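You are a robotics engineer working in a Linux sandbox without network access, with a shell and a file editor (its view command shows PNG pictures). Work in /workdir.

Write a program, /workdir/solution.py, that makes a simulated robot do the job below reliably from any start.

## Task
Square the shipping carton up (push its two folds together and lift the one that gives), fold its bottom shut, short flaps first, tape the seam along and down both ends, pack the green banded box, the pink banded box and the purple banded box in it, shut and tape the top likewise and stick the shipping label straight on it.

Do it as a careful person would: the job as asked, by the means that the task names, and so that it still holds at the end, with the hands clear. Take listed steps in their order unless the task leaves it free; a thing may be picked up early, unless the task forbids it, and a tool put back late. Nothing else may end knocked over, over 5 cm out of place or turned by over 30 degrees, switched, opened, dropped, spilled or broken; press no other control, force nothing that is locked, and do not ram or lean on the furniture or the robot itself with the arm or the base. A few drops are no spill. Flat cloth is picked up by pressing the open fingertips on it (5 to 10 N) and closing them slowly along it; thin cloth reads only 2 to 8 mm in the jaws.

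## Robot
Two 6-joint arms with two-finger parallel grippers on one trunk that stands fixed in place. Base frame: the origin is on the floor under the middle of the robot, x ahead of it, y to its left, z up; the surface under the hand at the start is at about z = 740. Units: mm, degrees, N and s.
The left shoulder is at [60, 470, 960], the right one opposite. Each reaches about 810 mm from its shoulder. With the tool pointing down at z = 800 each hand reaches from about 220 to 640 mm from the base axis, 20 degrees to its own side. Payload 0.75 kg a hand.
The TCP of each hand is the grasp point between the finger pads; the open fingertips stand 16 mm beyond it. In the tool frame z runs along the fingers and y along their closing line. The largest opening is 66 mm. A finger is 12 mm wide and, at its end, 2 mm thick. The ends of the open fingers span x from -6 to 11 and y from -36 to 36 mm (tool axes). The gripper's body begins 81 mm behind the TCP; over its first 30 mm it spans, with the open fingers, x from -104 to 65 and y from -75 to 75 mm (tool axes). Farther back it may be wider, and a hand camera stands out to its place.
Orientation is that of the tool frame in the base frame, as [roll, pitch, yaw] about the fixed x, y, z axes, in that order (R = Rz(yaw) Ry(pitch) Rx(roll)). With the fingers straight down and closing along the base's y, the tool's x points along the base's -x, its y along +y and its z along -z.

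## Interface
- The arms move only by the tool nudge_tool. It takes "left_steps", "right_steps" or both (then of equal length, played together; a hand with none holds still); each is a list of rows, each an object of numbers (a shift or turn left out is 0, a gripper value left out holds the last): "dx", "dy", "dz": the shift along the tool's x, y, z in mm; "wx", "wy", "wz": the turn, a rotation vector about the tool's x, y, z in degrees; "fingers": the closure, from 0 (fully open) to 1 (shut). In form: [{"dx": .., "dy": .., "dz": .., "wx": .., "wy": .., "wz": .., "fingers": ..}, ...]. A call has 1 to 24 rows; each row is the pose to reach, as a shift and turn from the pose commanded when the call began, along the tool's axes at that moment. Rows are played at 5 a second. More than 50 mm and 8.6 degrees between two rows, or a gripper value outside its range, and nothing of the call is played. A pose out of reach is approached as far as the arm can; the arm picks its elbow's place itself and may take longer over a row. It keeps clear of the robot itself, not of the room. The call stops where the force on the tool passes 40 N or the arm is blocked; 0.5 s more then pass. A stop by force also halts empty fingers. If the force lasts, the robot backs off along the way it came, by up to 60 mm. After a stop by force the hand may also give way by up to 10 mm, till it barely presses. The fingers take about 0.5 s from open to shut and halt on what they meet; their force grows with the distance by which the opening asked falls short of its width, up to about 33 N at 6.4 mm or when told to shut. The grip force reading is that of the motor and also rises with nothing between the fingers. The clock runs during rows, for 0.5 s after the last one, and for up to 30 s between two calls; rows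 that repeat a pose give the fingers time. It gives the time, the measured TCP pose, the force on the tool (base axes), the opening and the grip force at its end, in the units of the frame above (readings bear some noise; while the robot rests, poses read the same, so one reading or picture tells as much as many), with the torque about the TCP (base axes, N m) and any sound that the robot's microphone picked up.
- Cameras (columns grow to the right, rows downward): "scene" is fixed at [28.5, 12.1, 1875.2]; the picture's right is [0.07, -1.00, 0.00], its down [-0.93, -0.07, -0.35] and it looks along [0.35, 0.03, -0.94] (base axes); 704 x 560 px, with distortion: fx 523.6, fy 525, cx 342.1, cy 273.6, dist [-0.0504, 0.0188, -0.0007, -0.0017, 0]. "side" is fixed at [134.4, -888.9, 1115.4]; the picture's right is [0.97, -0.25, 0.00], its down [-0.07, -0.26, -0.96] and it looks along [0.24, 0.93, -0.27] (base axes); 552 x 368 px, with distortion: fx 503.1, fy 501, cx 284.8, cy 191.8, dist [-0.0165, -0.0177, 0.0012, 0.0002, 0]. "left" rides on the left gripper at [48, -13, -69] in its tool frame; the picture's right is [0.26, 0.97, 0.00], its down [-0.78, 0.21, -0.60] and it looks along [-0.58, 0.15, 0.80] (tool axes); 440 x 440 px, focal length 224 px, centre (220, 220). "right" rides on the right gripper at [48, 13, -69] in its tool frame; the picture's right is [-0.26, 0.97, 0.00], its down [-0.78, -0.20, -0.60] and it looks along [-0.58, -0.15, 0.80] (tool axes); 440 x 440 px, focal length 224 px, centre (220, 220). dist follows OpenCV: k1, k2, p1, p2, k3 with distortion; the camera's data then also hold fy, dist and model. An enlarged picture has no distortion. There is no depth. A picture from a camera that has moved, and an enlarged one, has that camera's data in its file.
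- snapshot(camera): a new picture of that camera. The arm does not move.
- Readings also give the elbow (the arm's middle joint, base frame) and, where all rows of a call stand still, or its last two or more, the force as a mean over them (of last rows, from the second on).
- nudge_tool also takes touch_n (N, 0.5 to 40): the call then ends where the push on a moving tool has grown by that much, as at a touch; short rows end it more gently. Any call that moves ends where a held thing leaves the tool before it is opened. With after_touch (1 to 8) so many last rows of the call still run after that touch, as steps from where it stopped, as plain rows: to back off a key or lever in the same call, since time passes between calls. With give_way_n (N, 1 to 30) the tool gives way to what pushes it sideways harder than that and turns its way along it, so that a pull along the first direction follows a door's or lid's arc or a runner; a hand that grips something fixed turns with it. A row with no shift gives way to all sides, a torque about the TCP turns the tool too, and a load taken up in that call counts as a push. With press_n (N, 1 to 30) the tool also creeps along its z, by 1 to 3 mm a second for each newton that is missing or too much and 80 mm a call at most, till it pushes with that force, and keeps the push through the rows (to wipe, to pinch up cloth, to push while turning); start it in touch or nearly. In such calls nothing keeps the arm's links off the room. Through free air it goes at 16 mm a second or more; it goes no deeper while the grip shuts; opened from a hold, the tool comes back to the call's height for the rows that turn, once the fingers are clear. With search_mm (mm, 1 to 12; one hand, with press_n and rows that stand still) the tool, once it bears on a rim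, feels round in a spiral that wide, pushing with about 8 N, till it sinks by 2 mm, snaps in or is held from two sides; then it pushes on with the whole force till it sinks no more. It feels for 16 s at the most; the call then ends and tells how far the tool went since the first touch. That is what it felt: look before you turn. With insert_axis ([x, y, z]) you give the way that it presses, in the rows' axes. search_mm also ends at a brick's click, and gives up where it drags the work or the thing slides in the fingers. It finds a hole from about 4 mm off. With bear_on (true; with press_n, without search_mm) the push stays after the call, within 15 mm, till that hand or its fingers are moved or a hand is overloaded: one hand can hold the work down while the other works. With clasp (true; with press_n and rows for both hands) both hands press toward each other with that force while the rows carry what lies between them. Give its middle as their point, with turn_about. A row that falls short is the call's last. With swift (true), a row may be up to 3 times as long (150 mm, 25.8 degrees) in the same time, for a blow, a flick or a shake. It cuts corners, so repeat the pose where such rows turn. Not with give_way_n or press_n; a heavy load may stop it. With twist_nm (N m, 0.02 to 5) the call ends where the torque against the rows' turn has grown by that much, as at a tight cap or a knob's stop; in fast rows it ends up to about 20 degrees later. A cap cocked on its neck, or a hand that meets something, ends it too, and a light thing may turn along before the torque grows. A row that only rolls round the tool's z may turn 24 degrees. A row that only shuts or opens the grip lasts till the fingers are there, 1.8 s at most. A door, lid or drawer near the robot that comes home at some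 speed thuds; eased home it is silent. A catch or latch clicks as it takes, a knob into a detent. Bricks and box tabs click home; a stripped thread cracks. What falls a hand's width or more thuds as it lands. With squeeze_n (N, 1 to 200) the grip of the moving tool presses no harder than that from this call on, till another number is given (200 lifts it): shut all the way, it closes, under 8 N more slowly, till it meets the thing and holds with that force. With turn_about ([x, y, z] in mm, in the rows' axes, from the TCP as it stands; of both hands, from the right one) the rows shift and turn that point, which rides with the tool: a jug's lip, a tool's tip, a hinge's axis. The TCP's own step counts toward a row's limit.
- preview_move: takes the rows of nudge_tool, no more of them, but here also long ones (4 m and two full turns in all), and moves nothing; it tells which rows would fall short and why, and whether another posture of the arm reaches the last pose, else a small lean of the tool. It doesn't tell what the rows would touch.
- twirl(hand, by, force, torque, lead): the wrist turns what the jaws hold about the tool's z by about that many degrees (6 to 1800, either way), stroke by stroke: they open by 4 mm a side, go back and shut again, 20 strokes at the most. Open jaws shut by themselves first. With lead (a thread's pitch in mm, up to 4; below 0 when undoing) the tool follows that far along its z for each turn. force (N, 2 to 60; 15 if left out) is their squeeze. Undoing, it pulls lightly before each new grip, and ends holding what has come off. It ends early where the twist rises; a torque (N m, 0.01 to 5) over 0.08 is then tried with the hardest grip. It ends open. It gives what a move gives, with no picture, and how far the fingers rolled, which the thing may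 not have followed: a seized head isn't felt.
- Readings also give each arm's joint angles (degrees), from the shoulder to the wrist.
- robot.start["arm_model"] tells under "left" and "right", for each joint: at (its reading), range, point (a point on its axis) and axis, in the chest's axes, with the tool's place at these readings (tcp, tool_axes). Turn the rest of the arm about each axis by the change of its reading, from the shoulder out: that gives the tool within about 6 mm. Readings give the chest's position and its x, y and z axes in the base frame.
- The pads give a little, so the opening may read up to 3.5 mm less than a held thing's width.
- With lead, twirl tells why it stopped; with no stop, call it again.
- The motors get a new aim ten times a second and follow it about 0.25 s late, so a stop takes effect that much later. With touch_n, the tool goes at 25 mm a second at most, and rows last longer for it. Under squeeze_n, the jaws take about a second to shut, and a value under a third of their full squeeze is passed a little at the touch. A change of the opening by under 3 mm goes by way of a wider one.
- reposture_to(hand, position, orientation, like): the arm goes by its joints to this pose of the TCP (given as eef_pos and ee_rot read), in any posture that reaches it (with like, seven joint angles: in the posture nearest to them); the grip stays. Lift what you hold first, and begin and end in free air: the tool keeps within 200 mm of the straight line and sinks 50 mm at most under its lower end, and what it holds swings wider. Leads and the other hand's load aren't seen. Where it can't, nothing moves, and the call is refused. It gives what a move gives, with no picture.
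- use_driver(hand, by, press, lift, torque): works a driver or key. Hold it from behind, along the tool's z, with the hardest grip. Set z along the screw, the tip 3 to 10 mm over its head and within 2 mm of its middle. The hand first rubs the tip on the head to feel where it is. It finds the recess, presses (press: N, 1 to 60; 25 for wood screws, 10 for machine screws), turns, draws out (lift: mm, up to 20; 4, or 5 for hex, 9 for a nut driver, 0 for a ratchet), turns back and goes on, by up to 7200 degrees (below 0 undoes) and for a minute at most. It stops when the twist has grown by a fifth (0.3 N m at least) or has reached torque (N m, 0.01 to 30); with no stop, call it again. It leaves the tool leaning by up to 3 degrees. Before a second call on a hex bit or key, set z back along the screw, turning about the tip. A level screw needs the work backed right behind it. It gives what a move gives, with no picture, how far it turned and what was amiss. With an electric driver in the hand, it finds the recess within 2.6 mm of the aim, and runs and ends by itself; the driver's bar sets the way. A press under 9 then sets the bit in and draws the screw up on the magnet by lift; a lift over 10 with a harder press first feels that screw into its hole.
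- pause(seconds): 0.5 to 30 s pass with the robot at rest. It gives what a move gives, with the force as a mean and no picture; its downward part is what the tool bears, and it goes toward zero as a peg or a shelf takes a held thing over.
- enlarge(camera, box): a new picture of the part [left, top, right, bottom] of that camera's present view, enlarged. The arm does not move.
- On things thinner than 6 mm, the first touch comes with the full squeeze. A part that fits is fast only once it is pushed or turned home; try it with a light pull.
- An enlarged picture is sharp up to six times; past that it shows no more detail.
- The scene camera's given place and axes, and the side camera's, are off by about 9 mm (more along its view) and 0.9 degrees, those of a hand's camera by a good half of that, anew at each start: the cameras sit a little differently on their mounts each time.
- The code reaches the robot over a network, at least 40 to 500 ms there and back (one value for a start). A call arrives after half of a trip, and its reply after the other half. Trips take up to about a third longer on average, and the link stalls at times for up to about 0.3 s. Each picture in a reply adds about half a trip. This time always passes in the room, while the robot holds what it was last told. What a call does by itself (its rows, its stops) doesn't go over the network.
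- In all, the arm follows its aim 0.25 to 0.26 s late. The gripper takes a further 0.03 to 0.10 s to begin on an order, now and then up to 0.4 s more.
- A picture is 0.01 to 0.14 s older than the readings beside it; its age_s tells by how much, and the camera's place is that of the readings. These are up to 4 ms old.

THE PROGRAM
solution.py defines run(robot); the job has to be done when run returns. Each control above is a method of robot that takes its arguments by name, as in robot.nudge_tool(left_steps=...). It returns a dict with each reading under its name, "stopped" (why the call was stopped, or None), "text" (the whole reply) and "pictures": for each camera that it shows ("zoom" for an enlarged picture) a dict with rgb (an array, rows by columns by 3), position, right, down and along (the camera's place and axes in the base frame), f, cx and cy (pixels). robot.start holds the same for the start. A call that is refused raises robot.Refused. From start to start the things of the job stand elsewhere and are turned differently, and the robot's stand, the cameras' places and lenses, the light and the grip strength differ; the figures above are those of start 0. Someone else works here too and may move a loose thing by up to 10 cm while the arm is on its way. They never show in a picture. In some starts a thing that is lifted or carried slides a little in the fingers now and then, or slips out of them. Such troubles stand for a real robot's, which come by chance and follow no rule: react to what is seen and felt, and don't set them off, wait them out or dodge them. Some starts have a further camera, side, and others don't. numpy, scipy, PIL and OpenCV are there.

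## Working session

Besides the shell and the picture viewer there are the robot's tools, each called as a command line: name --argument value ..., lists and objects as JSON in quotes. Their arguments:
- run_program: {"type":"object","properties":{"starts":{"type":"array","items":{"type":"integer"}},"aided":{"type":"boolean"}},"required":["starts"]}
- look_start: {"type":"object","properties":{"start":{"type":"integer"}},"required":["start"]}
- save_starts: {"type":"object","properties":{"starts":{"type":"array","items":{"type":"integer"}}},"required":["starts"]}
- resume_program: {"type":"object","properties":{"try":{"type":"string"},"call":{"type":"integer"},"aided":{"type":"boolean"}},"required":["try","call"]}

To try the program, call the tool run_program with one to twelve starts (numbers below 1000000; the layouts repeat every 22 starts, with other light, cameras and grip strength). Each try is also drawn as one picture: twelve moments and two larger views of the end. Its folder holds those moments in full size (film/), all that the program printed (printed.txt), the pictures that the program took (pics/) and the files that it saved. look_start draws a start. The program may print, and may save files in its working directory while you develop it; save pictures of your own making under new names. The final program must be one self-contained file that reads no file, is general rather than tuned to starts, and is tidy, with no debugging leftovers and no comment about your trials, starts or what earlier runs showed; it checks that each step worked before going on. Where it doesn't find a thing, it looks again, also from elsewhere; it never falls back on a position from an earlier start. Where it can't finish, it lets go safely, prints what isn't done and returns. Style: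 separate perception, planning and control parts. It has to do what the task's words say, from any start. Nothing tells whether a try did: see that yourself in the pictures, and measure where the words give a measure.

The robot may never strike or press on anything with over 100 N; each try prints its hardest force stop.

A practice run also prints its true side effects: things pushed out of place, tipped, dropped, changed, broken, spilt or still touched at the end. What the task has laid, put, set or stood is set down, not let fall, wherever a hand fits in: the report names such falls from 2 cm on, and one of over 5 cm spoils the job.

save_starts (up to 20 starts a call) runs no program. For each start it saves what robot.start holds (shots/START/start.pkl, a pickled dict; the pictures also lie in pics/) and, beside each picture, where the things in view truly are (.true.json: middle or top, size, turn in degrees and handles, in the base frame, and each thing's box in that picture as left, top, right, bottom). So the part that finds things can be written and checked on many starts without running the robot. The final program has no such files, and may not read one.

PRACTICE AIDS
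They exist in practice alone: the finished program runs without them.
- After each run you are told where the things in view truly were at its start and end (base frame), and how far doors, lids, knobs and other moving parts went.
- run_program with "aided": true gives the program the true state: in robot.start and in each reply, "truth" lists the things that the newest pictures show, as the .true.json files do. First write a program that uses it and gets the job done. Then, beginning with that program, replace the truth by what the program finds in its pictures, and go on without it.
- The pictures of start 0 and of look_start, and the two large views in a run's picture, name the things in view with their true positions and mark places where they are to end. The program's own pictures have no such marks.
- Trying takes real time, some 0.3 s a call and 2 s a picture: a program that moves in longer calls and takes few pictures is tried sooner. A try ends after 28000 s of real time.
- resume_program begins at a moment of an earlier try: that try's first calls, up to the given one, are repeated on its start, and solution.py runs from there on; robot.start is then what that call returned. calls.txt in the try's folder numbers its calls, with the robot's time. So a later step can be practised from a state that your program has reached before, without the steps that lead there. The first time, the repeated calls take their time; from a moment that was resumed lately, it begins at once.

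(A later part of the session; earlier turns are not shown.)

```bash
cd /workdir && wc -l src/* && cat src/f_job.py | sed -n 1,420p
```

```text
   174 src/a_geometry.py
   119 src/b_things.py
   371 src/c_perception.py
   403 src/d_planning.py
   291 src/e_motion.py
   782 src/f_job.py
  2140 total


# ---------------------------------------------------------------------------
# Control: the steps of the job
# ---------------------------------------------------------------------------
def named(pair):
    return dict(zip(HANDS, pair))


def shifted(pair, left, right):
    return pair[0].shifted(left), pair[1].shifted(right)


class Job:
    """What is known of the table, and the steps. Each step begins by looking, so that it can be tried again."""

    def __init__(self, robot):
        self.motion = Motion(robot)
        self.eyes = Eyes(self.motion)
        self.left, self.right = self.motion.left, self.motion.right
        self.carton, self.place = SLEEVE, None              # the carton's state, and its (x, y, azimuth, shear)
        self.things = {}                                    # the (x, y, azimuth) of what has yet to be handled
        self.squaring_spot, self.aside = None, 0.0
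        self.gun_grip, self.face = None, None               # while the gun is held, and while it is at the carton
        self.held_box, self.way_back = None, []             # its colour and the grip on it; the way it has come
        self.holds_label = False

    def steps(self):
        return [("gauging the arms", self.calibrate),
                ("finding the boxes, the tape gun and the label", self.take_stock),
                ("squaring the carton up", self.square),
                ("standing it on end", self.stand),
                ("folding the bottom shut", self.fold_bottom),
                ("taping the bottom", self.seal),
                ("turning the carton over", self.turn_over),
                *[("packing the %s banded box" % colour, partial(self.pack, colour)) for colour in SLOTS],
                ("folding the top shut", self.fold_top),
                ("taping the top", self.seal),
                ("sticking the label on", self.label)]

    def persist(self, step, tries=4):
        """Try a step till it works, letting go after each setback; gives the last setback if it never does."""
        for _ in range(tries):
            try:
                return step()
            except (Trouble, self.motion.robot.Refused) as trouble:
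                setback = str(trouble)
                print("Setback:", setback)
                log('>> SETBACK', setback)
            if not (self.let_go() or self.let_go()):
                break
        return setback

    def let_go(self):
        """Put back what is held and take the hands out of the way, as far as that can be done; tells if they are free."""
        for move in (self.leave_seam, self.put_gun_back, self.put_box_back, self.back_off, self.rest):
            try:
                move()
            except (Trouble, self.motion.robot.Refused) as trouble:
                print("While letting go:", trouble)
        return self.gun_grip is None and self.held_box is None

    def back_off(self):
        ways = {}
        for hand, arm in self.motion.arms.items():
            back = arm.pose.shifted(arm.pose.R @ Z * -25 * (arm.tip[2] > 840))
            ways[hand] = [arm.pose, back, eased(hand, back.shifted(Z * np.clip(1070 - arm.tip[2], 0, 200)))]
        self.face, self.way_back = None, []
        self.motion.move(**ways, step=15, free=False)

    def rest(self):
        self.motion.travel(**REST)

    # -- Looking
    def calibrate(self):
        """Look at the flat carton from many sides to learn how the arms and cameras differ from their stated build."""
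        motion, eyes = self.motion, self.eyes
        motion.travel(0, **REST)
        seen = locate_flat(eyes.scene((400, 40, TABLE), 420), (410, 40, 90), 190, 60)
        if not seen.sure(0.3):
            motion.travel(**TUCKED)
            seen = locate_flat(eyes.scene((400, 40, TABLE), 520), (410, 40, 90), 280, 88)
            self.rest()
        if not seen.sure(0.3):
            raise Trouble("the flat carton is not to be seen")
        middle, shots = vec(*seen.numbers[:2], TABLE + 30), []
        for hand in HANDS:
            for *angles, distance in CALIBRATION_VIEWS[hand]:
                pose = looking_at(middle, aim(*angles), eyes.mounts[hand], distance)
                if motion.arms[hand].margin(pose) > 5:
                    motion.travel(**{hand: pose})
                    shots.append(HandShot(hand, eyes.hand(hand), motion.arms[hand].angles, eyes.mounts[hand]))
            motion.travel(**{hand: REST[hand]})
        scene = eyes.scene(middle, 280)
        again = locate_flat(scene, seen.numbers, 126, 32)
        if apart(again.numbers, seen.numbers) > 8:
            raise Trouble("the carton moved while it was looked at")
        flat, scene_error, errors, fitting = calibrate(scene, shots, again.numbers[:3])
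        log('>> cal', flat, '%.2f'%fitting, len(shots))
        if fitting < 0.75:
            raise Trouble("the cameras do not agree")
        self.place, eyes.scene_error = np.r_[flat, FLAT_SHEAR], scene_error
        for hand, (base, offset, mount) in errors.items():
            motion.arms[hand].correct(base, offset)
            eyes.mounts[hand] = nudged(eyes.mounts[hand], mount)

    def take_stock(self):
        self.survey(STRETCHES)
        self.squaring_spot, self.aside = squaring_place(obstacles(self.things))
        log('>> target', self.squaring_spot)

    def survey(self, names):
        """Find these things with the scene camera, or else with the nearer hand's camera from above."""
        def spot(name, view):
            seen = locate_thing(view, name, *STRETCHES[name], 48)
            log('>>     spot', name, seen.numbers, '%.2f %.2f' % (seen.in_sight, seen.fitting))
            if seen.sure():
                self.things[name] = seen.numbers
            return seen.sure()

        def middle(name):
            return vec(*STRETCHES[name][0][:2], 800)
        self.motion.travel(0, **TUCKED)
        views = {side: self.eyes.scene((470, side * 390, 790), 320) for side in {np.sign(middle(name)[1]) for name in names}}
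        missing = [name for name in names if not spot(name, views[np.sign(middle(name)[1])])]
        self.rest()
        for name in missing:
            hand = "left" if name in SLOTS else "right"
            for azimuth in (-30, 0, -60):
                viewpoint = looking_at(middle(name), aim(SIDE[hand] * azimuth, 50), self.eyes.mounts[hand], 330)
                self.motion.travel(**{hand: viewpoint})
                if spot(name, self.eyes.hand(hand)):
                    break
            else:
                raise Trouble("the %s is not to be seen" % TITLES[name])
            self.rest()

    def home_in(self, hand, name, viewpoint):
        """Measure a thing's place with a hand's camera, and follow it if it is not where it was seen before."""
        for _ in range(4):
            before = self.things[name]
            self.motion.travel(**{hand: viewpoint(before)})
            seen = locate_thing(self.eyes.hand(hand), name, before, 42, 12)
            log('>>     homed', before, seen.numbers, '%.2f %.2f' % (seen.in_sight, seen.fitting))
            if seen.sure(0.3, 0.6):
                self.things[name] = seen.numbers
                if apart(seen.numbers, before) < 20:
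                    return seen.numbers
            else:
                self.rest()
                self.survey([name])
        raise Trouble("the %s is not to be made out" % TITLES[name])

    def sight_carton(self, shift, turn, view=None):
        view = view or self.eyes.scene(self.carton.pose(self.place).p, 260 + shift)
        seen = locate_carton(view, self.carton, self.place, shift, turn)
        log('>>     seen', seen.numbers, '%.2f %.2f' % (seen.in_sight, seen.fitting))
        return seen

    def find_carton(self):
        """Measure the carton's place, near where it was left or farther off, else from a hand; gives its frame."""
        def sightings():
            yield self.sight_carton(21, 8)
            yield self.sight_carton(126, 32)
            for hand, arm in self.motion.arms.items():
                if not arm.load and arm.goal.gap(REST[hand])[0] < 10:
                    yield self.sight_carton(126, 32, self.eyes.hand(hand))
        for seen in sightings():
            if seen.sure(0.3):
                self.place = seen.numbers
                return self.carton.pose(self.place)
        raise Trouble("the carton is not to be seen as it should be")

    def check_carton(self):
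        """With the hands near it, make sure that the carton has not moved, unless they hide it; gives its frame."""
        seen = confirm_carton(self.eyes.scene(self.carton.pose(self.place).p, 281), self.carton, self.place)
        log('>>     check', seen.numbers, '%.2f %.2f' % (seen.in_sight, seen.fitting))
        if seen.in_sight > 0.3:
            if seen.fitting < 0.45 or apart(seen.numbers, self.place) > 18:
                raise Trouble("the carton has moved")
            if seen.sure(0.5, 0.7):
                self.place = seen.numbers
        return self.carton.pose(self.place)

    def close_on(self, approach):
        """Take both hands along approach(frame of the carton), a list of pairs; gives the frame."""
        self.motion.travel(**named(approach(self.carton.pose(self.place))[0]))
        pose = self.check_carton()
        self.motion.together(approach(pose)[1:])
        self.motion.settle(HANDS, 2)
        return pose

    # -- Moving the carton
    def bring(self, target, within=22):
        """Find the carton and, if it is not there, take it to an (x, y, azimuth); gives its frame."""
        floppy = self.carton is not SLEEVE and self.carton.upper == self.carton.lower == OPEN
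        move = self.drag if self.carton is SLEEVE else self.shift_sleeve if floppy else self.carry

        def off():
            return max(apart(self.place, target), floppy * 4 * abs(self.place[3] - 90))
        for _ in range(3):
            pose = self.find_carton()
            if off() < within:
                return pose
            move(target)
        pose = self.find_carton()
        if off() > within + 6:
            raise Trouble("the carton cannot be brought into place")
        return pose

    def drag(self, target):
        """Slide the flat carton. The touch on it shows the fingertips' true height, which pictures tell least well."""
        motion = self.motion
        self.close_on(lambda _: [on_flat(self.place, lift=130), on_flat(self.place, lift=12)])
        motion.bear(2, left=on_flat(self.place, 11)[0])                     # it rocks if its right part is pressed first
        for hand, shift in motion.bear(left=on_flat(self.place, 11)[0], right=on_flat(self.place, 7)[1]).items():
            arm = motion.arms[hand]
            log('>> met', hand, shift[2])
            arm.correct(arm.base.shifted(-shift), arm.offset)
            self.eyes.mounts[hand] = self.eyes.mounts[hand].shifted(shift @ arm.pose.R)
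        motion.together(dragging(self.place, target, obstacles(self.things), 6), step=10, free=False)
        self.place = np.r_[target, FLAT_SHEAR]
        motion.together([on_flat(target, 6), on_flat(target, lift=8)], step=4, free=False)
        motion.together([on_flat(target, lift=130)])

    def shift_sleeve(self, target):
        """Take the standing sleeve by its flaps to an (x, y, azimuth), and set it square there."""
        motion, carton = self.motion, self.carton
        self.close_on(lambda _: [round_flaps(carton, self.place, 46, lift) for lift in (60, 0)])
        start, self.place = self.place, np.r_[target, 90]
        motion.together([round_flaps(carton, start, 0)] * 5, free=False)
        log('>> flaps', self.left.width, self.right.width)
        beyond = self.place + (0, 0, 0, 0.3 * (90 - start[3]))              # its folds spring back a little
        motion.together([round_flaps(carton, place, 0, 5) for place in np.linspace(start, beyond, 6)],
                        step=10, turn=3, free=False)
        motion.wait(3)
        motion.together([round_flaps(carton, self.place, 0, -1)] * 3 + [round_flaps(carton, self.place, 46)] * 4,
                        step=5, turn=3, free=False)
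        motion.together([round_flaps(carton, self.place, 46, 70)], step=15)
        self.rest()

    def carry(self, target):
        """Take the standing carton between the fingertips to an (x, y, azimuth); with goods in, it is only eased along."""
        motion = self.motion
        force, lift, creep = (6, 10, 0.02) if all(colour in self.things for colour in SLOTS) else (9, 4, 0.09)
        pose = self.close_on(lambda pose: [carrying(pose, out=38, lift=55), carrying(pose, out=22)])
        beyond = creep * (target[2] - self.place[2])        # it turns a little less than the hands do
        self.place = np.r_[target, self.place[3]]
        end = self.carton.pose(self.place) @ Pose(R=rot_z(beyond))
        motion.together([carrying(pose), carrying(pose, force)], step=5, free=False)
        motion.together([carrying(pose.toward(end, t), force, lift=lift) for t in np.linspace(0, 1, 5)],
                        step=10, turn=4, free=False)
        lags = np.zeros((2, 3))
        for _ in range(3):                                  # the soft arms trail where the carton rubs on the table
            errors = ([arm.error for arm in motion.arms.values()] + lags) @ np.outer(end.R[:, 1], end.R[:, 1])
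            if np.abs(errors).max() < 4:
                break
            lags -= errors
            motion.together([shifted(carrying(end, force, lift=lift), *lags)], step=4, free=False)
        motion.together([shifted(carrying(end, force, lift=-3), *lags), carrying(end, lift=-3)], step=4, free=False)
        motion.together([carrying(end, out=25)], step=8, free=False)
        motion.together([carrying(end, out=38, lift=55)])
        self.rest()

    def turn(self, turn, after, target, force):
        """Turn the carton between the hands into another state and set it down at an (x, y, azimuth)."""
        motion = self.motion
        pose = self.close_on(lambda pose: [turn.hands(pose, 0, out=45, lift=110), turn.hands(pose, 0, out=22)])
        self.carton, self.place = after, np.r_[target, 180 - self.place[3]]
        end = after.pose(self.place)
        motion.together([turn.hands(pose, 0), turn.hands(pose, 0, force)], step=5, free=False)
        motion.together(turn.path(pose, end, force), step=10, turn=5, free=False)
        motion.together([turn.hands(end, -1, force, lift=-3), turn.hands(end, -1, lift=-3)], step=4, free=False)
        motion.together([turn.hands(end, -1, out=25)], step=8, free=False)
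        motion.together([turn.hands(end, -1, out=45, lift=130)])
        self.rest()

    def stand(self):
        if self.carton is SLEEVE:
            self.find_carton()
            self.turn(STAND_UP, Carton(OPEN, OPEN), FOLDING_PLACE, 7)
        self.find_carton()

    def turn_over(self):
        if self.carton.upper == SHUT:
            self.bring(TURNING_PLACE)
            self.turn(TURN_OVER, Carton(OPEN, SHUT), TURNED_PLACE, 8)
        self.find_carton()

    # -- Squaring
    def open_sleeve(self):
        """Push the folds together and raise the right one till the walls part."""
        motion, heights, bias = self.motion, Squaring.HEIGHTS, 0.0
        self.drag(self.squaring_spot)
        for _ in range(5):
            self.bring(self.squaring_spot, 13)
            self.close_on(lambda _: [Squaring(self.place, self.aside).at_folds({h: TABLE + z for h in HANDS}, 9)
                                     for z in (140, 25)])
            plan = Squaring(self.place, self.aside)
            met = motion.bear(**named(plan.beside_folds(8)))
            log('>> table', *met.values())
            table = {h: met[h][2] - (BOARDS - TABLE) * (met[h][2] > 3) for h in HANDS}
            wanted = {h: heights[h] + table[h] + bias * (h == "right") for h in HANDS}
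            outcome = self.raise_fold(plan, wanted)
            if outcome == "open":
                return plan
            bias += -1.2 if outcome == "slipped" else 1.2
            motion.together([plan.at_folds(wanted, 0, 1, 12 * (outcome == "slipped"))], step=6, free=False)
            motion.together([plan.at_folds({h: TABLE + z for h in HANDS}, 9) for z in (25, 140)], step=10, free=False)
        raise Trouble("the carton does not open")

    def raise_fold(self, plan, wanted):
        motion, heights = self.motion, dict(wanted)
        for _ in range(3):
            motion.together([shifted(plan.at_folds(heights, 8), Z * 8, Z * 8), plan.at_folds(heights, 8),
                             plan.at_folds(heights, 0, 3)], step=4, free=False)
            errors = {h: motion.arms[h].tip[2] - wanted[h] for h in HANDS}
            log('>> height', wanted, errors)
            if abs(errors["right"]) < 0.8 and abs(errors["left"]) < 1.5:
                break
            heights = {h: heights[h] - errors[h] for h in HANDS}
        for rise, force in ((0, 7), (20, 9), (45, 11), (70, 12), (70, 15), (90, 18), (100, 20)):
            motion.together([plan.at_folds(heights, 0, force, rise)], step=6, turn=3, free=False)
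            span = np.linalg.norm(self.left.tip - self.right.tip)
            log('>> rise', rise, force, 'span %.1f' % span)
            if span < 400 - rise / 3:
                return "slipped"
            if span < 405 and rise >= 45:
                return "open"
        return "stiff"

    def square(self):
        """Open the sleeve and bend it past square for as long as it takes to stay so."""
        motion = self.motion
        self.find_carton()
        if self.place[3] > Squaring.SQUARE:
            return
        if self.place[3] < Squaring.PARTED:
            plan, start, seconds = self.open_sleeve(), 30, 28
        else:
            start, seconds = self.place[3], 14
            self.close_on(lambda _: [shifted(Squaring(self.place, 0).opened(start, 0, 20), Z * z, Z * z) for z in (130, 0)])
            plan = Squaring(self.place, 0)
        opening = ((35, 7), (44, 6), (53, 5), (62, 4), (75, 3), (90, 3))
        motion.together([plan.opened(angle, force) for angle, force in opening if angle > start],
                        step=10, turn=4, free=False)
        for _ in range(4):
            self.place = vec(*plan.end.p[:2], heading(plan.end.R[:, 0]), 86)
            motion.together([plan.opened(angle, 3) for angle in range(90, 141, 10)], step=10, turn=4, free=False)
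            motion.wait(seconds)
            motion.together([plan.opened(angle, 2) for angle in (130, 120, 110, 100)]
                            + [plan.opened(92, 0), plan.opened(92, 0, 20)], step=10, turn=4, free=False)
            self.find_carton()
            seconds = 8
            if not 70 < self.place[3] < 87:
                break
        motion.together([shifted(plan.opened(92, 0, 30), Z * 170, Z * 40)], free=False)
        if self.place[3] <= Squaring.SQUARE:
            raise Trouble("the carton does not stay square")

    # -- Folding
    def fold_bottom(self):
        if self.carton.upper != SPRUNG:
            self.bring(FOLDING_PLACE, 26)
            self.fold_bottom_shorts()
            self.bring(FOLDING_PLACE, 30)
            self.fold_bottom_longs()
        self.find_carton()

    def fold_bottom_shorts(self):
        """Bend the short flaps of the empty carton so far in that they stay level."""
        motion = self.motion
        pose = self.close_on(lambda pose: [on_short_flaps(pose, 0, gap=gap) for gap in (75, 32)])
        motion.together([on_short_flaps(pose, angle, np.interp(angle, (0, 90), (2, 4)))
                         for angle in np.linspace(0, 151, 11)], step=8, free=False)
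        motion.wait(24)
        motion.together([on_short_flaps(pose, angle, 1, reach=34) for angle in (120, 100)]
                        + [on_short_flaps(pose, 70, reach=50), on_short_flaps(pose, 25, gap=30)], step=10, free=False)
        motion.together([on_short_flaps(pose, 10, gap=75)])
        self.carton, self.place[3] = Carton(SHORTS_IN, self.carton.lower), 90
        self.rest()

    def fold_bottom_longs(self):
        def approach(pose):
            pair, along = on_long_flaps(pose, 0, gap=30), pose.R @ X
            return [shifted(pair, along * 150, along * -190), pair]
        pose = self.close_on(approach)
        self.motion.together([on_long_flaps(pose, angle, 4.5) for angle in range(0, 91, 15)], step=8, free=False)
        self.crease_longs(pose, 18)

    def crease_longs(self, pose, seconds):
        """Keep the long flaps down so long that they stay well folded, and let go."""
        motion, along = self.motion, pose.R @ X
        motion.wait(seconds)
        clear = on_long_flaps(pose, 45, gap=30)
        motion.together([on_long_flaps(pose, 80, 1), on_long_flaps(pose, 60, 1), on_long_flaps(pose, 45), clear],
                        step=10, free=False)
        motion.together([shifted(clear, along * 150 + Z * 30, along * -170 + Z * 30)])
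        self.carton = Carton(SPRUNG, self.carton.lower)
        self.rest()

    def fold_top(self):
        if self.carton.upper != SPRUNG:
            self.bring(PACKING_PLACE, 30)
            self.fold_over_goods()
        self.find_carton()

    def fold_over_goods(self):
        """Over the goods the short flaps cannot be overbent, so they are held down till a long flap lies on them."""
        motion = self.motion

        def on_shorts(pose, angle, force=0.0, gap=0.0):
            return on_left_flap(pose, angle, force, gap), on_right_flap(pose, angle, force, gap)
        pose = self.close_on(lambda pose: [shifted(on_shorts(pose, 0, gap=35), Z * 60 + pose.R @ X * 30, Z * 60),
                                           on_shorts(pose, 0, gap=35)])
        along = pose.R @ X
        motion.together([on_shorts(pose, angle, 3) for angle in range(0, 61, 15)]
                        + [on_shorts(pose, *step) for step in ((75, 4), (96, 8), (98, 13))], step=8, free=False)
        for roll, width, side_force in ((48, 66, 0), (62, 54, 5), (68, 44, 5), (70, 34, 4)):
            motion.move(left=on_left_flap(pose, 98, 13, 0, roll, width, side_force), step=6, turn=5, free=False)
```

```bash
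cd /workdir && sed -n 420,782p src/f_job.py
```

```text
            motion.move(left=on_left_flap(pose, 98, 13, 0, roll, width, side_force), step=6, turn=5, free=False)
        near = on_near_flap(pose, 45, gap=25)
        motion.move(right=[on_right_flap(pose, 94, gap=3), on_right_flap(pose, 94, gap=30).shifted(along * -90),
                           pose @ tip_at((-160, 60, 140), aim(0, 62)), near.shifted(along * -70), near], step=20, free=False)
        motion.move(right=on_near_flap(pose, 58, 4), step=6, free=False)
        loose = on_left_flap(pose, 96, 0, 2, 70, 60)
        back = loose.shifted(loose.pose.R @ Z * -45)
        motion.move(left=[on_left_flap(pose, 96, 0, 0, 70, 34), Stop(on_left_flap(pose, 96, 0, 0, 70, 46).pose)],
                    step=8, free=False)
        motion.move(left=[on_left_flap(pose, 96, 0, 0, 70, 48), loose, back, back.shifted(along * 60)], step=8, free=False)
        motion.move(right=[on_near_flap(pose, *step) for step in ((65, 4.5), (75, 4.5), (90, 4.5), (90, 12))],
                    step=8, free=False)
        far = on_far_flap(pose, 0, gap=25)
        motion.move(left=[far.shifted(along * 150), far])
        motion.settle(["left"], 2)
        motion.move(left=[on_far_flap(pose, angle, 4.5) for angle in range(0, 91, 15)], step=8, free=False)
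        self.crease_longs(pose, 10)

    # -- Taping
    def seal(self):
        """Tape the upper end's seam, and put the gun back."""
        self.bring(TAPING_PLACE, 13)
        self.take_gun()
        self.tape()
        self.leave_seam()
        self.put_gun_back()
        self.rest()
        self.check_tape()

    def check_tape(self):
        pose = self.find_carton()
        bare = [bare_on_lid(self.eyes.scene(pose.p, 170), pose)]
        self.motion.travel(0, **viewing_ends(pose))
        bare += [bare_on_end(self.eyes.hand(hand), pose, SIDE[hand]) for hand in HANDS]
        self.rest()
        if any(bare):
            raise Trouble("the tape has a gap")

    def take_gun(self):
        motion, arm = self.motion, self.right
        for height in (170, 80):
            gun = gun_frame(self.home_in("right", "gun",
                                         lambda place: Stop((gun_frame(place) @ GUN_GRIP).shifted(Z * height), 0.3)))
        motion.move(right=(gun @ GUN_GRIP).shifted(Z * 50))
        motion.settle(["right"])
        motion.move(right=gun @ GUN_GRIP, step=10)
        width = motion.grip("right", 1)
        log('>> gun width', width, motion.reply['right_grip_force'])
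        if not 16 < width < 28:
            motion.grip("right", 0.2)
            raise Trouble("the tape gun's handle was missed")
        self.gun_grip = Pose(gun.inverse() @ arm.pose.p * (1, 0, 1) + Y * GUN_GRIP.p[1], GUN_GRIP.R)
        gun = arm.pose @ self.gun_grip.inverse()
        pivot, air = raising_gun(gun_frame((*gun.p[:2], heading(gun.R[:, 0]))), self.gun_grip)
        arm.load, arm.load_at = 2.0, np.zeros(3)
        motion.move(right=pivot, step=12, turn=4, free=False)
        arm.load, arm.load_at = GUN_WEIGHT, self.gun_grip.inverse() @ GUN_CENTRE
        motion.move(right=air, step=15, turn=5)

    def put_gun_back(self):
        motion, arm = self.motion, self.right
        if self.gun_grip is None or arm.width < 12:
            arm.load, self.gun_grip = 0.0, None
            return
        pivot, air = raising_gun(gun_frame(self.things["gun"]), self.gun_grip, 4)
        motion.move(right=[air, pivot[-1].shifted(Z * 8)], step=15, turn=5)
        motion.settle(["right"], 3)
        arm.load, arm.load_at = 2.0, np.zeros(3)
        motion.move(right=pivot[::-1], step=12, turn=4, free=False)
        arm.load, self.gun_grip = 0.0, None
        motion.move(right=[pivot[0].shifted(Z * -2)] * 2, free=False)
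        motion.grip("right", 0.2)
        motion.move(right=[pivot[0].shifted(Z * 40), pivot[0].shifted(Z * 150)], step=15)

    def roll(self, *stops, step=5):
        self.motion.move(right=list(stops), step=step, turn=4, free=False)
        if self.right.width < 12:
            raise Trouble("the tape gun slipped out of the fingers")

    def check_gun(self):
        """Measure how the gun has turned between the pads and how far aside it is, and take that into the grip."""
        gun = self.right.pose @ self.gun_grip.inverse()
        seen = locate_held_gun(self.eyes.scene(gun.p, 190), gun)
        log('>> gun aside', (nudged(Pose(), seen.numbers) @ ROLLER - ROLLER)[2], seen.numbers[4], '%.2f %.2f' % (seen.in_sight, seen.fitting))
        if seen.sure(0.4):
            turned = Pose().turned(rot_y(seen.numbers[4]), self.gun_grip.p)
            aside = Z * (nudged(Pose(), seen.numbers) @ ROLLER - turned @ ROLLER)
            self.gun_grip = turned.shifted(aside).inverse() @ self.gun_grip

    def hover(self, face, along):
        """Hold the roller just off a face; at the ends the gun is in plain view."""
        self.roll(face.roller(along, 15))
        if face.side:
            self.check_gun()
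            face.grip = self.gun_grip
            self.roll(face.roller(along, 15))
        self.motion.settle(["right"], 2.5, 3)

    def lay_tape(self, face, start, end, out=None):
        """Roll along a face till the tape is heard to take, again harder and a little aside if need be.

        Gives how far out the face was met; `out` is given where the roller is on the face already.
        """
        motion, first, self.face = self.motion, len(self.motion.sounds), face
        for again, (force, aside) in enumerate(zip(face.forces, (0, -5, 10))):
            face.aside += aside
            if out is None:
                self.hover(face, start)
                out = 0.0
            out += motion.bear(2 if face.side else 1, right=face.roller(start, out, force))["right"] @ face.normal
            if face.side > 0:
                self.roll(face.roller(start - 22, out, force), step=3)
            if out < -18 or self.right.error[2] > 20:       # it went past the rim, or is caught on it
                log('>> NOTE missed', face.side, out, self.right.error)
                start, left_at = start + np.copysign(10 if face.side else 5, end - start), start
            else:
                for along in (end,) if face.side > 0 else np.linspace(start, end, 4)[1:]:
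                    face.steer(self.right.error)
                    self.roll(face.roller(along, out, force, True), step=3 if face.side else 5)
                left_at, rips = end, motion.sounds[first:].count("rip")
                log('>> tape', face.side, end, 'out %.0f' % out, self.right.error @ face.pose.R, self.right.width, ''.join(s[0] for s in motion.sounds[first:]))
                if rips >= 2 or (rips and again and not face.side):
                    return out
            self.roll(face.roller(left_at, 15))
            out = None
        raise Trouble("the tape does not take")

    def tape(self):
        """Roll the tape up one end, along the seam and down the other end while the left hand holds the flaps down."""
        motion, pose = self.motion, self.find_carton()
        if apart(self.place, TAPING_PLACE) > 22:
            raise Trouble("the carton has moved")

        def gun_at(*where, **aside):
            return rolling(pose, self.gun_grip, *where, **aside)
        motion.move(right=gun_at(-195, 80, -10, y=60), step=15, turn=5)
        self.face = Face(pose, self.gun_grip, -1)
        motion.travel(left=astride_seam(pose, 95))
        pose = self.check_carton()
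        motion.settle(["left"], 2)
        motion.move(left=[astride_seam(pose, 32, 3), astride_seam(pose, 3, 8)], step=8, free=False)
        top = motion.bear(left=astride_seam(pose, 0, 18))["left"][2]
        log('>> top', top)
        if top > 15:
            raise Trouble("the flaps do not lie flat")
        first = Face(pose, self.gun_grip, -1)
        motion.move(right=[gun_at(-165, 40, -30), first.roller(13, 15)], step=15, turn=5)
        self.lay_tape(first, 13, 58)
        lid, last = Face(pose, self.gun_grip, 0), Face(pose, self.gun_grip, 1)
        self.roll(first.roller(62, 2), gun_at(-136, 83, -45), step=4)
        motion.move(right=lid.roller(-104, 12), step=4, turn=4)
        motion.settle(["right"], 4, 2)
        log('>> over lid', self.right.error @ pose.R)
        out = motion.bear(1, right=lid.roller(-104, 2, lid.forces[0]))["right"][2] + 2
        out = self.lay_tape(lid, -104, -55, out)
        self.carton = Carton(SHUT, self.carton.lower)
        motion.move(left=[astride_seam(pose, top), astride_seam(pose, 40), beside_seam(pose, 31)], free=False)
        motion.bear(left=beside_seam(pose, top, 18))
        for start, end in ((-55, 0), (0, 56), (56, 112)):
            out = self.lay_tape(lid, start, end, out)
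        self.roll(lid.roller(116, out + 2), gun_at(126, ON_TOP + out + 4, 45), gun_at(146, ON_TOP + out, 62),
                  last.roller(62, 15))
        self.lay_tape(last, 49, 8)

    def leave_seam(self):
        """Lift the gun off the carton, which snaps the tape, and then the left hand."""
        motion, face = self.motion, self.face
        if face is None or self.right.width < 12:
            return
        pose, roller, self.face = face.pose, self.right.aim, None
        off = Stop(roller.pose.shifted(face.normal * 24 + Z * 8), at=roller.at)
        x = (pose.inverse() @ (off.pose @ off.at))[0]
        self.roll(off, rolling(pose, self.gun_grip, x, 120, np.interp(x, (-160, 160), (-20, 30))), step=10)
        motion.move(right=rolling(pose, self.gun_grip, min(x, -60), 120, -3))
        motion.move(left=[self.left.pose, self.left.pose.shifted(Z * 70)], free=False)
        motion.travel(left=REST["left"])
        motion.move(right=rolling(pose, self.gun_grip, -195, 120, -10, 40), step=15, turn=5)

    # -- Packing
    def pack(self, colour):
        if colour in self.things:
            self.bring(PACKING_PLACE, 26)
            self.take_box(colour)
            self.lower_box(SLOTS[colour])
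            del self.things[colour]
            self.motion.travel(left=REST["left"])
        pose = self.find_carton()
        seen = locate_packed_box(self.eyes.scene(pose.p, 220), pose @ slot_frame(SLOTS[colour], 15))
        log('>> packed', pose.inverse() @ vec(*seen.numbers[:2], 0), '%.2f %.2f' % (seen.in_sight, seen.fitting))
        if not seen.sure(0.3, 0.5):
            raise Trouble("the %s does not stand in the carton" % TITLES[colour])

    def take_box(self, colour):
        motion, arm = self.motion, self.left
        place = self.home_in("left", colour, lambda place: Stop(over_box(place, 70), 0))
        grasp = box_grasp(box_frame(place))
        motion.move(left=grasp.shifted((Z - grasp.R @ Y * grasp.R[2, 1]) * 35))
        motion.settle(["left"])
        motion.move(left=grasp, step=8)
        motion.settle(["left"], 2, 1)
        width = motion.grip("left", 1)
        log('>> box width', width, motion.reply['left_grip_force'])
        if not 48 < width < 60:
            motion.grip("left", 0)
            raise Trouble("the %s was missed" % TITLES[colour])
        self.held_box, self.way_back = (colour, BOX_GRIP), []
        arm.load, arm.load_at = BOX_WEIGHT, BOX_GRIP.inverse() @ (Z * BOX[2] / 2)
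        motion.move(left=[over_box(place, 20), over_box(place, 135)], step=20, free=False)

    def haul(self, *poses, **options):
        """Carry the box along these poses, and note them as the way back."""
        self.motion.move(left=list(poses), **options)
        self.way_back += poses

    def check_box(self):
        """Measure how the box sits in the fingers now; tells if that is about how it was taken."""
        colour, grip = self.held_box
        seen = locate_held_box(self.eyes.hand("left"), self.left.pose, grip)
        log('>> held', seen.numbers, '%.2f %.2f' % (seen.in_sight, seen.fitting))
        if self.left.width < 45:
            raise Trouble("the %s slipped out of the fingers" % TITLES[colour])
        if seen.sure(0.25, 0.6):
            self.held_box = colour, slid(grip, seen.numbers)
        return seen.sure(0.25, 0.52)

    def lower_box(self, slot):
        """Take the box past the flaps into its slot, looking at it on the way."""
        motion, arm, pose = self.motion, self.left, self.find_carton()
        if apart(self.place, PACKING_PLACE) > 36:
            raise Trouble("the carton has moved")

        def at(*where, **how):
            return in_slot(pose, self.held_box[1], slot, *where, **how)
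        self.haul(Pose(OVER_THE_TABLE, at(0).R), at(224, 15, 12, 0), turn=8)
        pose = self.check_carton()
        if not self.check_box():
            raise Trouble("the box sits askew in the fingers")
        motion.move(left=at(222, 15, 12, 0))
        motion.settle(["left"], 2)
        self.haul(at(190, 15, 12, 0), at(185, 15, -6, 0), at(178, 0, -6, 0), step=8, turn=4, free=False)
        for height, tilt in ((135, 10), (85, 15), (12, 15)):
            self.check_box()
            motion.move(left=at(height, tilt=tilt), step=12, free=False)
            log('>> down', height, arm.error)
            if arm.error[2] > 10:
                raise Trouble("the box catches on the carton")
            self.way_back.append(arm.goal)
        self.check_box()
        self.release_box(at(-3))
        back = arm.goal.shifted(arm.goal.R @ Z * -30)
        motion.move(left=[back, back.shifted(Z * 120)], step=12)

    def release_box(self, pose):
        self.left.load = 0.0
        self.motion.move(left=[pose] * 2, step=5, free=False)
        self.motion.grip("left", 0)
        self.held_box = None

    def put_box_back(self):
        motion, arm = self.motion, self.left
        if self.held_box is None or arm.width < 45:
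            arm.load, self.held_box = 0.0, None
            return
        while self.way_back:
            motion.move(left=self.way_back[-1], step=12, turn=5, free=False)
            self.way_back.pop()
        place = self.things[self.held_box[0]]
        motion.move(left=over_box(place, 135), step=12, turn=5)
        self.check_box()
        grasp = box_grasp(box_frame(place)) @ BOX_GRIP.inverse() @ self.held_box[1]
        motion.move(left=grasp.shifted(Z * 15), step=15)
        self.release_box(grasp.shifted(Z * -3))
        motion.move(left=over_box(place, 70), step=12)

    # -- Labelling
    def label(self):
        if "label" in self.things:
            if not self.holds_label:
                self.bring(TAPING_PLACE, 35)
                self.take_label()
            self.stick_label()
        spot = self.find_carton() @ LABEL_PLACE
        wanted = vec(*spot.p[:2], heading(spot.R[:, 0]))
        seen = locate(self.eyes.scene(spot.p, 150), standing_on(spot.p[2], LABEL_FACE), wanted, (20, 20, 10), 42, 24, BLUE)
        log('>> label', spot.inverse() @ vec(*seen.numbers[:2], spot.p[2]), seen.numbers[2] - wanted[2], '%.2f %.2f' % (seen.in_sight, seen.fitting))
        if not seen.sure(fitting=0.45):                     # glare on the tape hides part of its edge
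            raise Trouble("the label is not on the carton")
        if abs(seen.numbers[2] - wanted[2]) > 5:
            raise Trouble("the label sits askew")

    def take_label(self):
        motion, above = self.motion, tip_at((-20, 0, 90), aim(0, 70, 90))
        label = label_frame(self.home_in("right", "label", lambda place: Stop(label_frame(place) @ above, 0.45)))
        pinch = pinching(label, PINCH, 0, 34, 36).pose
        before = pinch.shifted(label.R @ vec(-26, 0, 9))
        motion.travel(right=before.shifted(label.R @ vec(20, 0, 70)))
        motion.move(right=before)
        motion.settle(["right"])
        motion.move(right=pinch, step=8)
        motion.settle(["right"])
        motion.grip("right", 1)
        motion.move(right=[pinch.shifted(Z * 35), pinch.shifted(vec(-20, 0, 100))], step=6, free=False)
        self.holds_label = True
        motion.travel(right=tip_at((450, -380, 1010), aim(14, 65, 90)))

    def check_label(self):
        """Measure how the label sits in the fingers, unless the arm hides it."""
        frame = self.right.pose @ pinching(Pose(), PINCH, 0, 0, 0).pose.inverse()
        seen = locate_held_label(self.eyes.scene(frame.p, 130), frame)
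        log('>> label held', seen.numbers, '%.2f %.2f' % (seen.in_sight, seen.fitting))
        if seen.sure(0.4):
            return seen.numbers[:3]
        if seen.in_sight > 0.6:
            self.holds_label = False
            raise Trouble("the label is not in the fingers")
        return np.zeros(3)

    def stick_label(self):
        """Lay the label's free end down first, dab it, let go and dab the rest."""
        motion, slide = self.motion, np.zeros(3)

        def dab(x):
            motion.move(left=dabbing(spot, x, 12), step=10, free=False)
            motion.bear(left=dabbing(spot, x, 0, 6))

        def lift(x):
            motion.move(left=[dabbing(spot, x, 0), dabbing(spot, x, 12)], step=8, free=False)
        motion.move(right=tip_at((450, -250, 1000), aim(80, 55, 90)), turn=8)
        for height in (110, 85):
            spot = self.find_carton() @ LABEL_PLACE
            motion.move(right=pinching(spot, -9, height, 32, 0, slide), turn=8)
            slide = self.check_label()
        motion.move(right=pinching(spot, -9, 82, 32, 0, slide))
        motion.settle(["right"])
        laying = ((-8, 58, 32), (-19, 42, 30), (-31, 22, 27), (-36, 8, 25))
        motion.move(right=[pinching(spot, *stop, 0, slide) for stop in laying], step=5, free=False)
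        motion.travel(left=dabbing(spot, 44, 50))
        dab(44)
        lift(44)
        dab(11)
        del self.things["label"]
        motion.move(right=[pinching(spot, -36, 12, 25, 8, slide), pinching(spot, -36, 16, 25, 16, slide)],
                    step=3, free=False)
        motion.move(right=pinching(spot, -89, 16, 25, 16, slide), step=4, free=False)
        motion.move(right=pinching(spot, -89, 30, 35, 16, slide).shifted(vec(0, -90, 70)))
        lift(11)
        for x in (-16, -44):
            dab(x)
            lift(x)
        motion.move(left=dabbing(spot, -44, 70))
        self.rest()


def run(robot):
    job = Job(robot)
    steps = job.steps()
    for index, (words, step) in enumerate(steps):
        setback = job.persist(step)
        if setback:
            print("Stopped while %s: %s." % (words, setback))
            print("Not done: %s." % "; ".join(words for words, _ in steps[index:]))
            return
    print("The carton is packed, taped and labelled.")
```

```bash
cd /workdir && cat src/e_motion.py
```

```text
# ---------------------------------------------------------------------------
# Control: moving the arms
# ---------------------------------------------------------------------------
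STIFFNESS = vec(68.0, 265.0, 260.0, 40.0, 60.0, 10.4)     # N m a radian, from the waist to the wrist


class Arm:
    """One arm: where it is told to be, where it is, and what its joints' offsets and friction are."""

    def __init__(self, name, reply):
        self.name = name
        self.base = Pose()                                          # how the arm's foot stands off its stated place
        self.offset = np.zeros(6)                                   # true angles less read angles
        self.drag = np.c_[np.zeros(6), [0.15, 0.55, 0.45, 0.25, 0.3, 0.25]]   # droop and friction band
        self.drag_cov = np.tile(np.diag([0.3, 0.03]), (6, 1, 1))
        self.way = np.zeros(6)
        self.load, self.load_at = 0.0, np.zeros(3)                  # weight held (N), and where (tool frame)
        self.read(reply)
        self.resync()
        self.in_step = True                                         # whether the robot's command is known exactly

    def read(self, reply):
        rpy = reply[self.name + "_ee_rot"]
        self.reading = Pose(reply[self.name + "_eef_pos"], rot_z(rpy[2]) @ rot_y(rpy[1]) @ rot_x(rpy[0]))
        angles = np.delete(np.array(reply[self.name + "_joint angles"], float), 2)
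        finer = inverse(self.name, self.reading, angles)
        self.angles = finer if finer is not None and np.abs(finer - angles).max() < 0.5 else angles
        self.force = np.array(reply[self.name + "_ft_force"], float)
        self.width = reply[self.name + "_gripper_width"]

    def resync(self):
        """After a stop the robot's command is about where the arm is."""
        self.command, self.aim, self.goal_angles = self.reading, Stop(self.pose), self.angles + self.offset
        self.in_step = False

    def correct(self, base, offset):
        self.base, self.offset, self.goal_angles = base, offset, self.goal_angles + offset - self.offset
        self.aim = Stop(self.forward(self.goal_angles), self.aim.fingers, self.aim.push, self.aim.at)

    def forward(self, angles):
        return self.base @ forward(self.name, angles)

    def inverse(self, pose, near=None):
        return inverse(self.name, self.base.inverse() @ pose, near)

    def margin(self, pose):
        """How far (degrees) the joints stay within their ranges at a pose."""
        angles = self.inverse(pose)
        return joint_margin(None if angles is None else angles - self.offset)

    def swing(self, start, end):
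        """The most that a joint turns between two poses."""
        first = self.inverse(start)
        last = None if first is None else self.inverse(end, first)
        return 0.0 if last is None else np.abs(last - first).max()

    @property
    def goal(self):
        return self.aim.pose

    @property
    def pose(self):
        return self.forward(self.angles + self.offset)

    @property
    def tip(self):
        return self.pose @ vec(0, 0, TIP)

    @property
    def stretched(self):
        return self.angles[2] < 62

    @property
    def error(self):
        """From where the working point was sent to where it is."""
        return self.pose @ self.aim.at - self.goal @ self.aim.at

    def allowance(self, way):
        """How far the joints' commands must lie beyond where they are to rest, coming this way."""
        return way * self.drag[:, 1] - self.drag[:, 0]

    def commands(self, stops, free):
        """For each stop the (goal angles, way, give, command angles); the command makes up for offsets and friction too."""
        out, way = [], self.way.copy()
        last = self.angles + self.offset if free else self.goal_angles
        near = self.goal_angles
        for stop in stops:
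            pose = stop.pose
            near = self.inverse(pose, near)
            if joint_margin(None if near is None else near - self.offset) < 1.0:
                raise Trouble("the %s arm cannot reach %s" % (self.name, np.round(pose.p)))
            moves = np.abs(near - last) > 0.06
            way = np.where(moves, np.sign(near - last), way)
            last = np.where(moves, near, last)
            torque = (stop.push @ jacobian(self.name, near, pose @ stop.at)
                      + self.load * Z @ jacobian(self.name, near, pose @ self.load_at))
            give = np.degrees(torque / 1000 / STIFFNESS)
            out.append((near, way, give, near - self.offset + self.allowance(way) + give))
        return out

    def learn(self, before, error):
        """After a move through free air, refine the droop and friction of the joints that moved or should have."""
        driven = np.maximum(np.abs(self.angles - before), np.abs(self.goal_angles - self.offset - before)) > 0.15
        for j in np.flatnonzero(driven & (np.abs(error) < 2.5)):
            H = vec(1, -self.way[j])
            P = self.drag_cov[j] + np.diag([0.02, 0.0005])
            gain = P @ H / (H @ P @ H + 0.03)
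            self.drag[j] += gain * (error[j] - H @ self.drag[j])
            self.drag_cov[j] = P - np.outer(gain, H @ P)
        self.drag[:, 1] = np.clip(self.drag[:, 1], 0.0, 1.0)


class Motion:
    """Plays paths of true poses. A waypoint is a Pose or a Stop."""

    ROWS = 24

    def __init__(self, robot):
        self.robot = robot
        self.reply, self.sounds = robot.start, []
        self.arms = {h: Arm(h, robot.start) for h in HANDS}
        self.left, self.right = self.arms["left"], self.arms["right"]

    def take(self, reply):
        self.reply = reply
        self.sounds += [word.strip() for line in reply["text"].splitlines() if line.startswith("heard:")
                        for word in line[6:].split(",")]
        for arm in self.arms.values():
            arm.read(reply)
            if reply.get("stopped"):
                arm.resync()
        return reply

    def spread(self, paths, step, turn):
        """Cut the waypoints of one or both hands into rows that are played together."""
        rows = {h: [] for h in paths}
        at = {h: self.arms[h].aim for h in paths}
        for points in zip(*paths.values()):
            points = {h: w if isinstance(w, Stop) else Stop(w) for h, w in zip(paths, points)}
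            gaps = np.array([at[h].pose.gap(w.pose) + (np.linalg.norm(w.push - at[h].push),
                                                       self.arms[h].swing(at[h].pose, w.pose)) for h, w in points.items()])
            n = max(1, int(np.ceil((gaps / (step, turn, 2.0, 14.0)).max() - 1e-6)))
            for h, stop in points.items():
                rows[h] += [at[h].toward(stop, (k + 1) / n) for k in range(n)]
                at[h] = stop
        return rows

    def move(self, left=None, right=None, step=30.0, turn=6.0, free=True):
        """Follow the waypoints; `free` tells that nothing is touched.

        The joints' friction alone can set off a force stop, the more so in a stretched arm, so the rest of the way is
        tried again after one.
        """
        paths = {h: w if isinstance(w, list) else [w] for h, w in zip(HANDS, (left, right)) if w is not None}
        idle = {h: arm.aim for h, arm in self.arms.items() if h not in paths}
        rest = self.follow(self.spread(paths, step, turn), free)
        for _ in range(3 if any(arm.stretched for arm in self.arms.values()) else 1):
            if rest:
                count = len(next(iter(rest.values())))
                rest.update({h: [stop] * count for h, stop in idle.items()})
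                rest = self.follow(self.spread(rest, min(step, 12), turn), False)
        if rest:
            raise Trouble("the robot %s" % self.reply["stopped"])

    def follow(self, rows, free):
        """Play rows in as many calls as it takes; gives the rows that a stop left over."""
        for h in rows:
            self.arms[h].commands(rows[h], free)            # raises before anything moves if one is out of reach
        for first in range(0, len(next(iter(rows.values()))), self.ROWS):
            if not self.play({h: r[first:first + self.ROWS] for h, r in rows.items()}, free):
                row = re.search(r"row (\d+)", self.reply["stopped"])
                return {h: r[first:first + self.ROWS][int(row[1]) - 1 if row else -1:] + r[first + self.ROWS:]
                        for h, r in rows.items()}
        return None

    def together(self, pairs, **options):
        """Move both hands along (left, right) pairs of waypoints."""
        self.move([pair[0] for pair in pairs], [pair[1] for pair in pairs], **options)

    def play(self, rows, free):
        plans, steps = {}, {}
        for h, hand_rows in rows.items():
            arm = self.arms[h]
            plans[h] = arm.commands(hand_rows, free)
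            steps[h + "_steps"], previous = [], arm.command
            for (*_, angles), stop in zip(plans[h], hand_rows):
                target = forward(h, angles)
                excess = max(np.array(previous.gap(target)) / (49.0, 8.4))
                previous = previous.toward(target, 1 / excess) if excess > 1 else target
                change = arm.command.inverse() @ previous
                row = dict(zip(("dx", "dy", "dz", "wx", "wy", "wz"), map(float, np.r_[change.p, to_rotvec(change.R)])))
                if stop.fingers is not None:
                    row["fingers"] = float(stop.fingers)
                steps[h + "_steps"].append(row)
            plans[h] = plans[h][-1] + (previous, arm.angles)
        reply = self.take(self.robot.nudge_tool(**steps))
        if "left the tool" in (reply["stopped"] or "") and (self.left.load or self.right.load):
            raise Trouble("it slipped out of the fingers")
        if reply["stopped"]:
            return False
        for h, (goal_angles, way, give, angles, command, before) in plans.items():
            arm = self.arms[h]
            arm.aim, arm.goal_angles, arm.way, arm.command = rows[h][-1], goal_angles, way, command
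            if h + " hand out of reach" in reply["text"]:
                arm.resync()
            elif free and arm.in_step:
                arm.learn(before, arm.angles - angles + give)
            elif free:                                      # where the arm has come to rest tells what its command is
                arm.command, arm.in_step = forward(h, arm.angles + arm.allowance(way) + give), True
        return True

    def sweep(self, hand, pose, count=8):
        """Waypoints on which the joints go evenly to a pose."""
        arm = self.arms[hand]
        start, end = arm.goal_angles, arm.inverse(pose)
        if end is None:
            raise Trouble("the %s arm cannot reach %s" % (hand, np.round(pose.p)))
        return [arm.forward(start + (end - start) * (k + 1) / count) for k in range(count)]

    def settle(self, hands, within=1.2, tries=3):
        """In free air, correct the hands till their working points are that close to where they were sent."""
        for _ in range(tries):
            off = {h: [self.arms[h].aim] * 2 for h in hands if np.linalg.norm(self.arms[h].error) > within}
            if not off:
                return
            self.move(**off)

    def bear(self, tries=6, **stops):
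        """Press on the surfaces at these stops; tells for each hand the shift from where its surface was expected."""
        shifts = {h: np.zeros(3) for h in stops}
        for _ in range(tries):
            self.move(**{h: stop.shifted(shifts[h]) for h, stop in stops.items()}, step=6, free=False)
            sinking = []
            for h, stop in stops.items():
                way = unit(stop.push)
                sinking.append(way @ self.arms[h].error)
                shifts[h] += way * sinking[-1]
            if np.abs(sinking).max() < 0.7:
                break
        return shifts

    def grip(self, hand, fingers):
        """Move only the fingers; tells the opening."""
        self.take(self.robot.nudge_tool(**{hand + "_steps": [{"fingers": float(fingers)}] * 3}))
        return self.arms[hand].width

    def wait(self, seconds):
        self.take(self.robot.pause(seconds=seconds))

    def travel(self, fingers=None, **targets):
        """Take one or both hands through free air to these poses or stops, by their joints."""
        stops = {h: w if isinstance(w, Stop) else Stop(w, fingers) for h, w in targets.items()}
        self.move(**{h: [Stop(pose, stop.fingers) for pose in self.sweep(h, stop.pose)] for h, stop in stops.items()},
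                  step=45, turn=8)


class Eyes:
    """Takes pictures and places their cameras truly."""

    def __init__(self, motion):
        self.motion = motion
        pictures = motion.robot.start["pictures"]
        self.whole = View(pictures["scene"], camera_pose(pictures["scene"]))
        self.scene_error = np.zeros(6)
        self.mounts = {h: motion.arms[h].reading.inverse() @ camera_pose(pictures[h]) for h in HANDS}

    def arm_solids(self, hand):
        arm = self.motion.arms[hand]
        elbow, wrist, R = arm_points(hand, arm.angles + arm.offset)
        joints = (SHOULDER[hand], elbow, wrist, wrist + 90 * R[:, 2])
        knuckle = np.vstack([np.eye(3) * 55, np.eye(3) * -55, block(*[(-32, 32)] * 3)])
        return placed(arm.pose, hand_solids(arm.width)) + [np.vstack([a + knuckle, b + knuckle])
                                                           for a, b in zip(joints, joints[1:])]

    def scene(self, point, radius):
        """The scene camera's enlarged view of what lies within `radius` of a point."""
        middle = self.whole.project(np.array(point, float))
        half = radius * self.whole.focal / self.whole.depth(np.array(point, float))
        size = self.whole.hidden.shape[::-1]
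        box = np.r_[np.clip(middle - half, 0, size), np.clip(middle + half, 0, size)]
        picture = self.motion.robot.enlarge(camera="scene", box=[int(v) for v in box])["pictures"]["zoom"]
        view = View(picture, nudged(camera_pose(picture), self.scene_error))
        view.hide(self.arm_solids("left") + self.arm_solids("right"), 4)
        return view

    def hand(self, hand):
        arm = self.motion.arms[hand]
        view = View(self.motion.robot.snapshot(camera=hand)["pictures"][hand], arm.pose @ self.mounts[hand])
        view.hide(placed(arm.pose, hand_solids(arm.width)[:2]), 8)
        return view
```

```bash
cd /workdir && python3 - <<'EOF'
from PIL import Image, ImageDraw
import glob,os
fs=['163_zoom','176_zoom','180_zoom','189_zoom','202_zoom','215_zoom','244_zoom','260_zoom','263_zoom','273_zoom','312_zoom','323_zoom','333_zoom','360_zoom','361_zoom','363_zoom','376_zoom','378_zoom','390_zoom','407_zoom','422_zoom','426_zoom','435_zoom','492_zoom','502_zoom']
S=330;H=270
im=Image.new('RGB',(5*S,5*H))
for i,f in enumerate(fs):
    a=Image.open('runs/075_start101/pics/%s.png'%f).convert('RGB'); a.thumbnail((S,H),Image.LANCZOS)
    im.paste(a,((i%5)*S,(i//5)*H)); ImageDraw.Draw(im).text(((i%5)*S+3,(i//5)*H+3),f,fill=(255,255,0))
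im.save('tmp/v.png')
EOF
```

```text
(no output)
```

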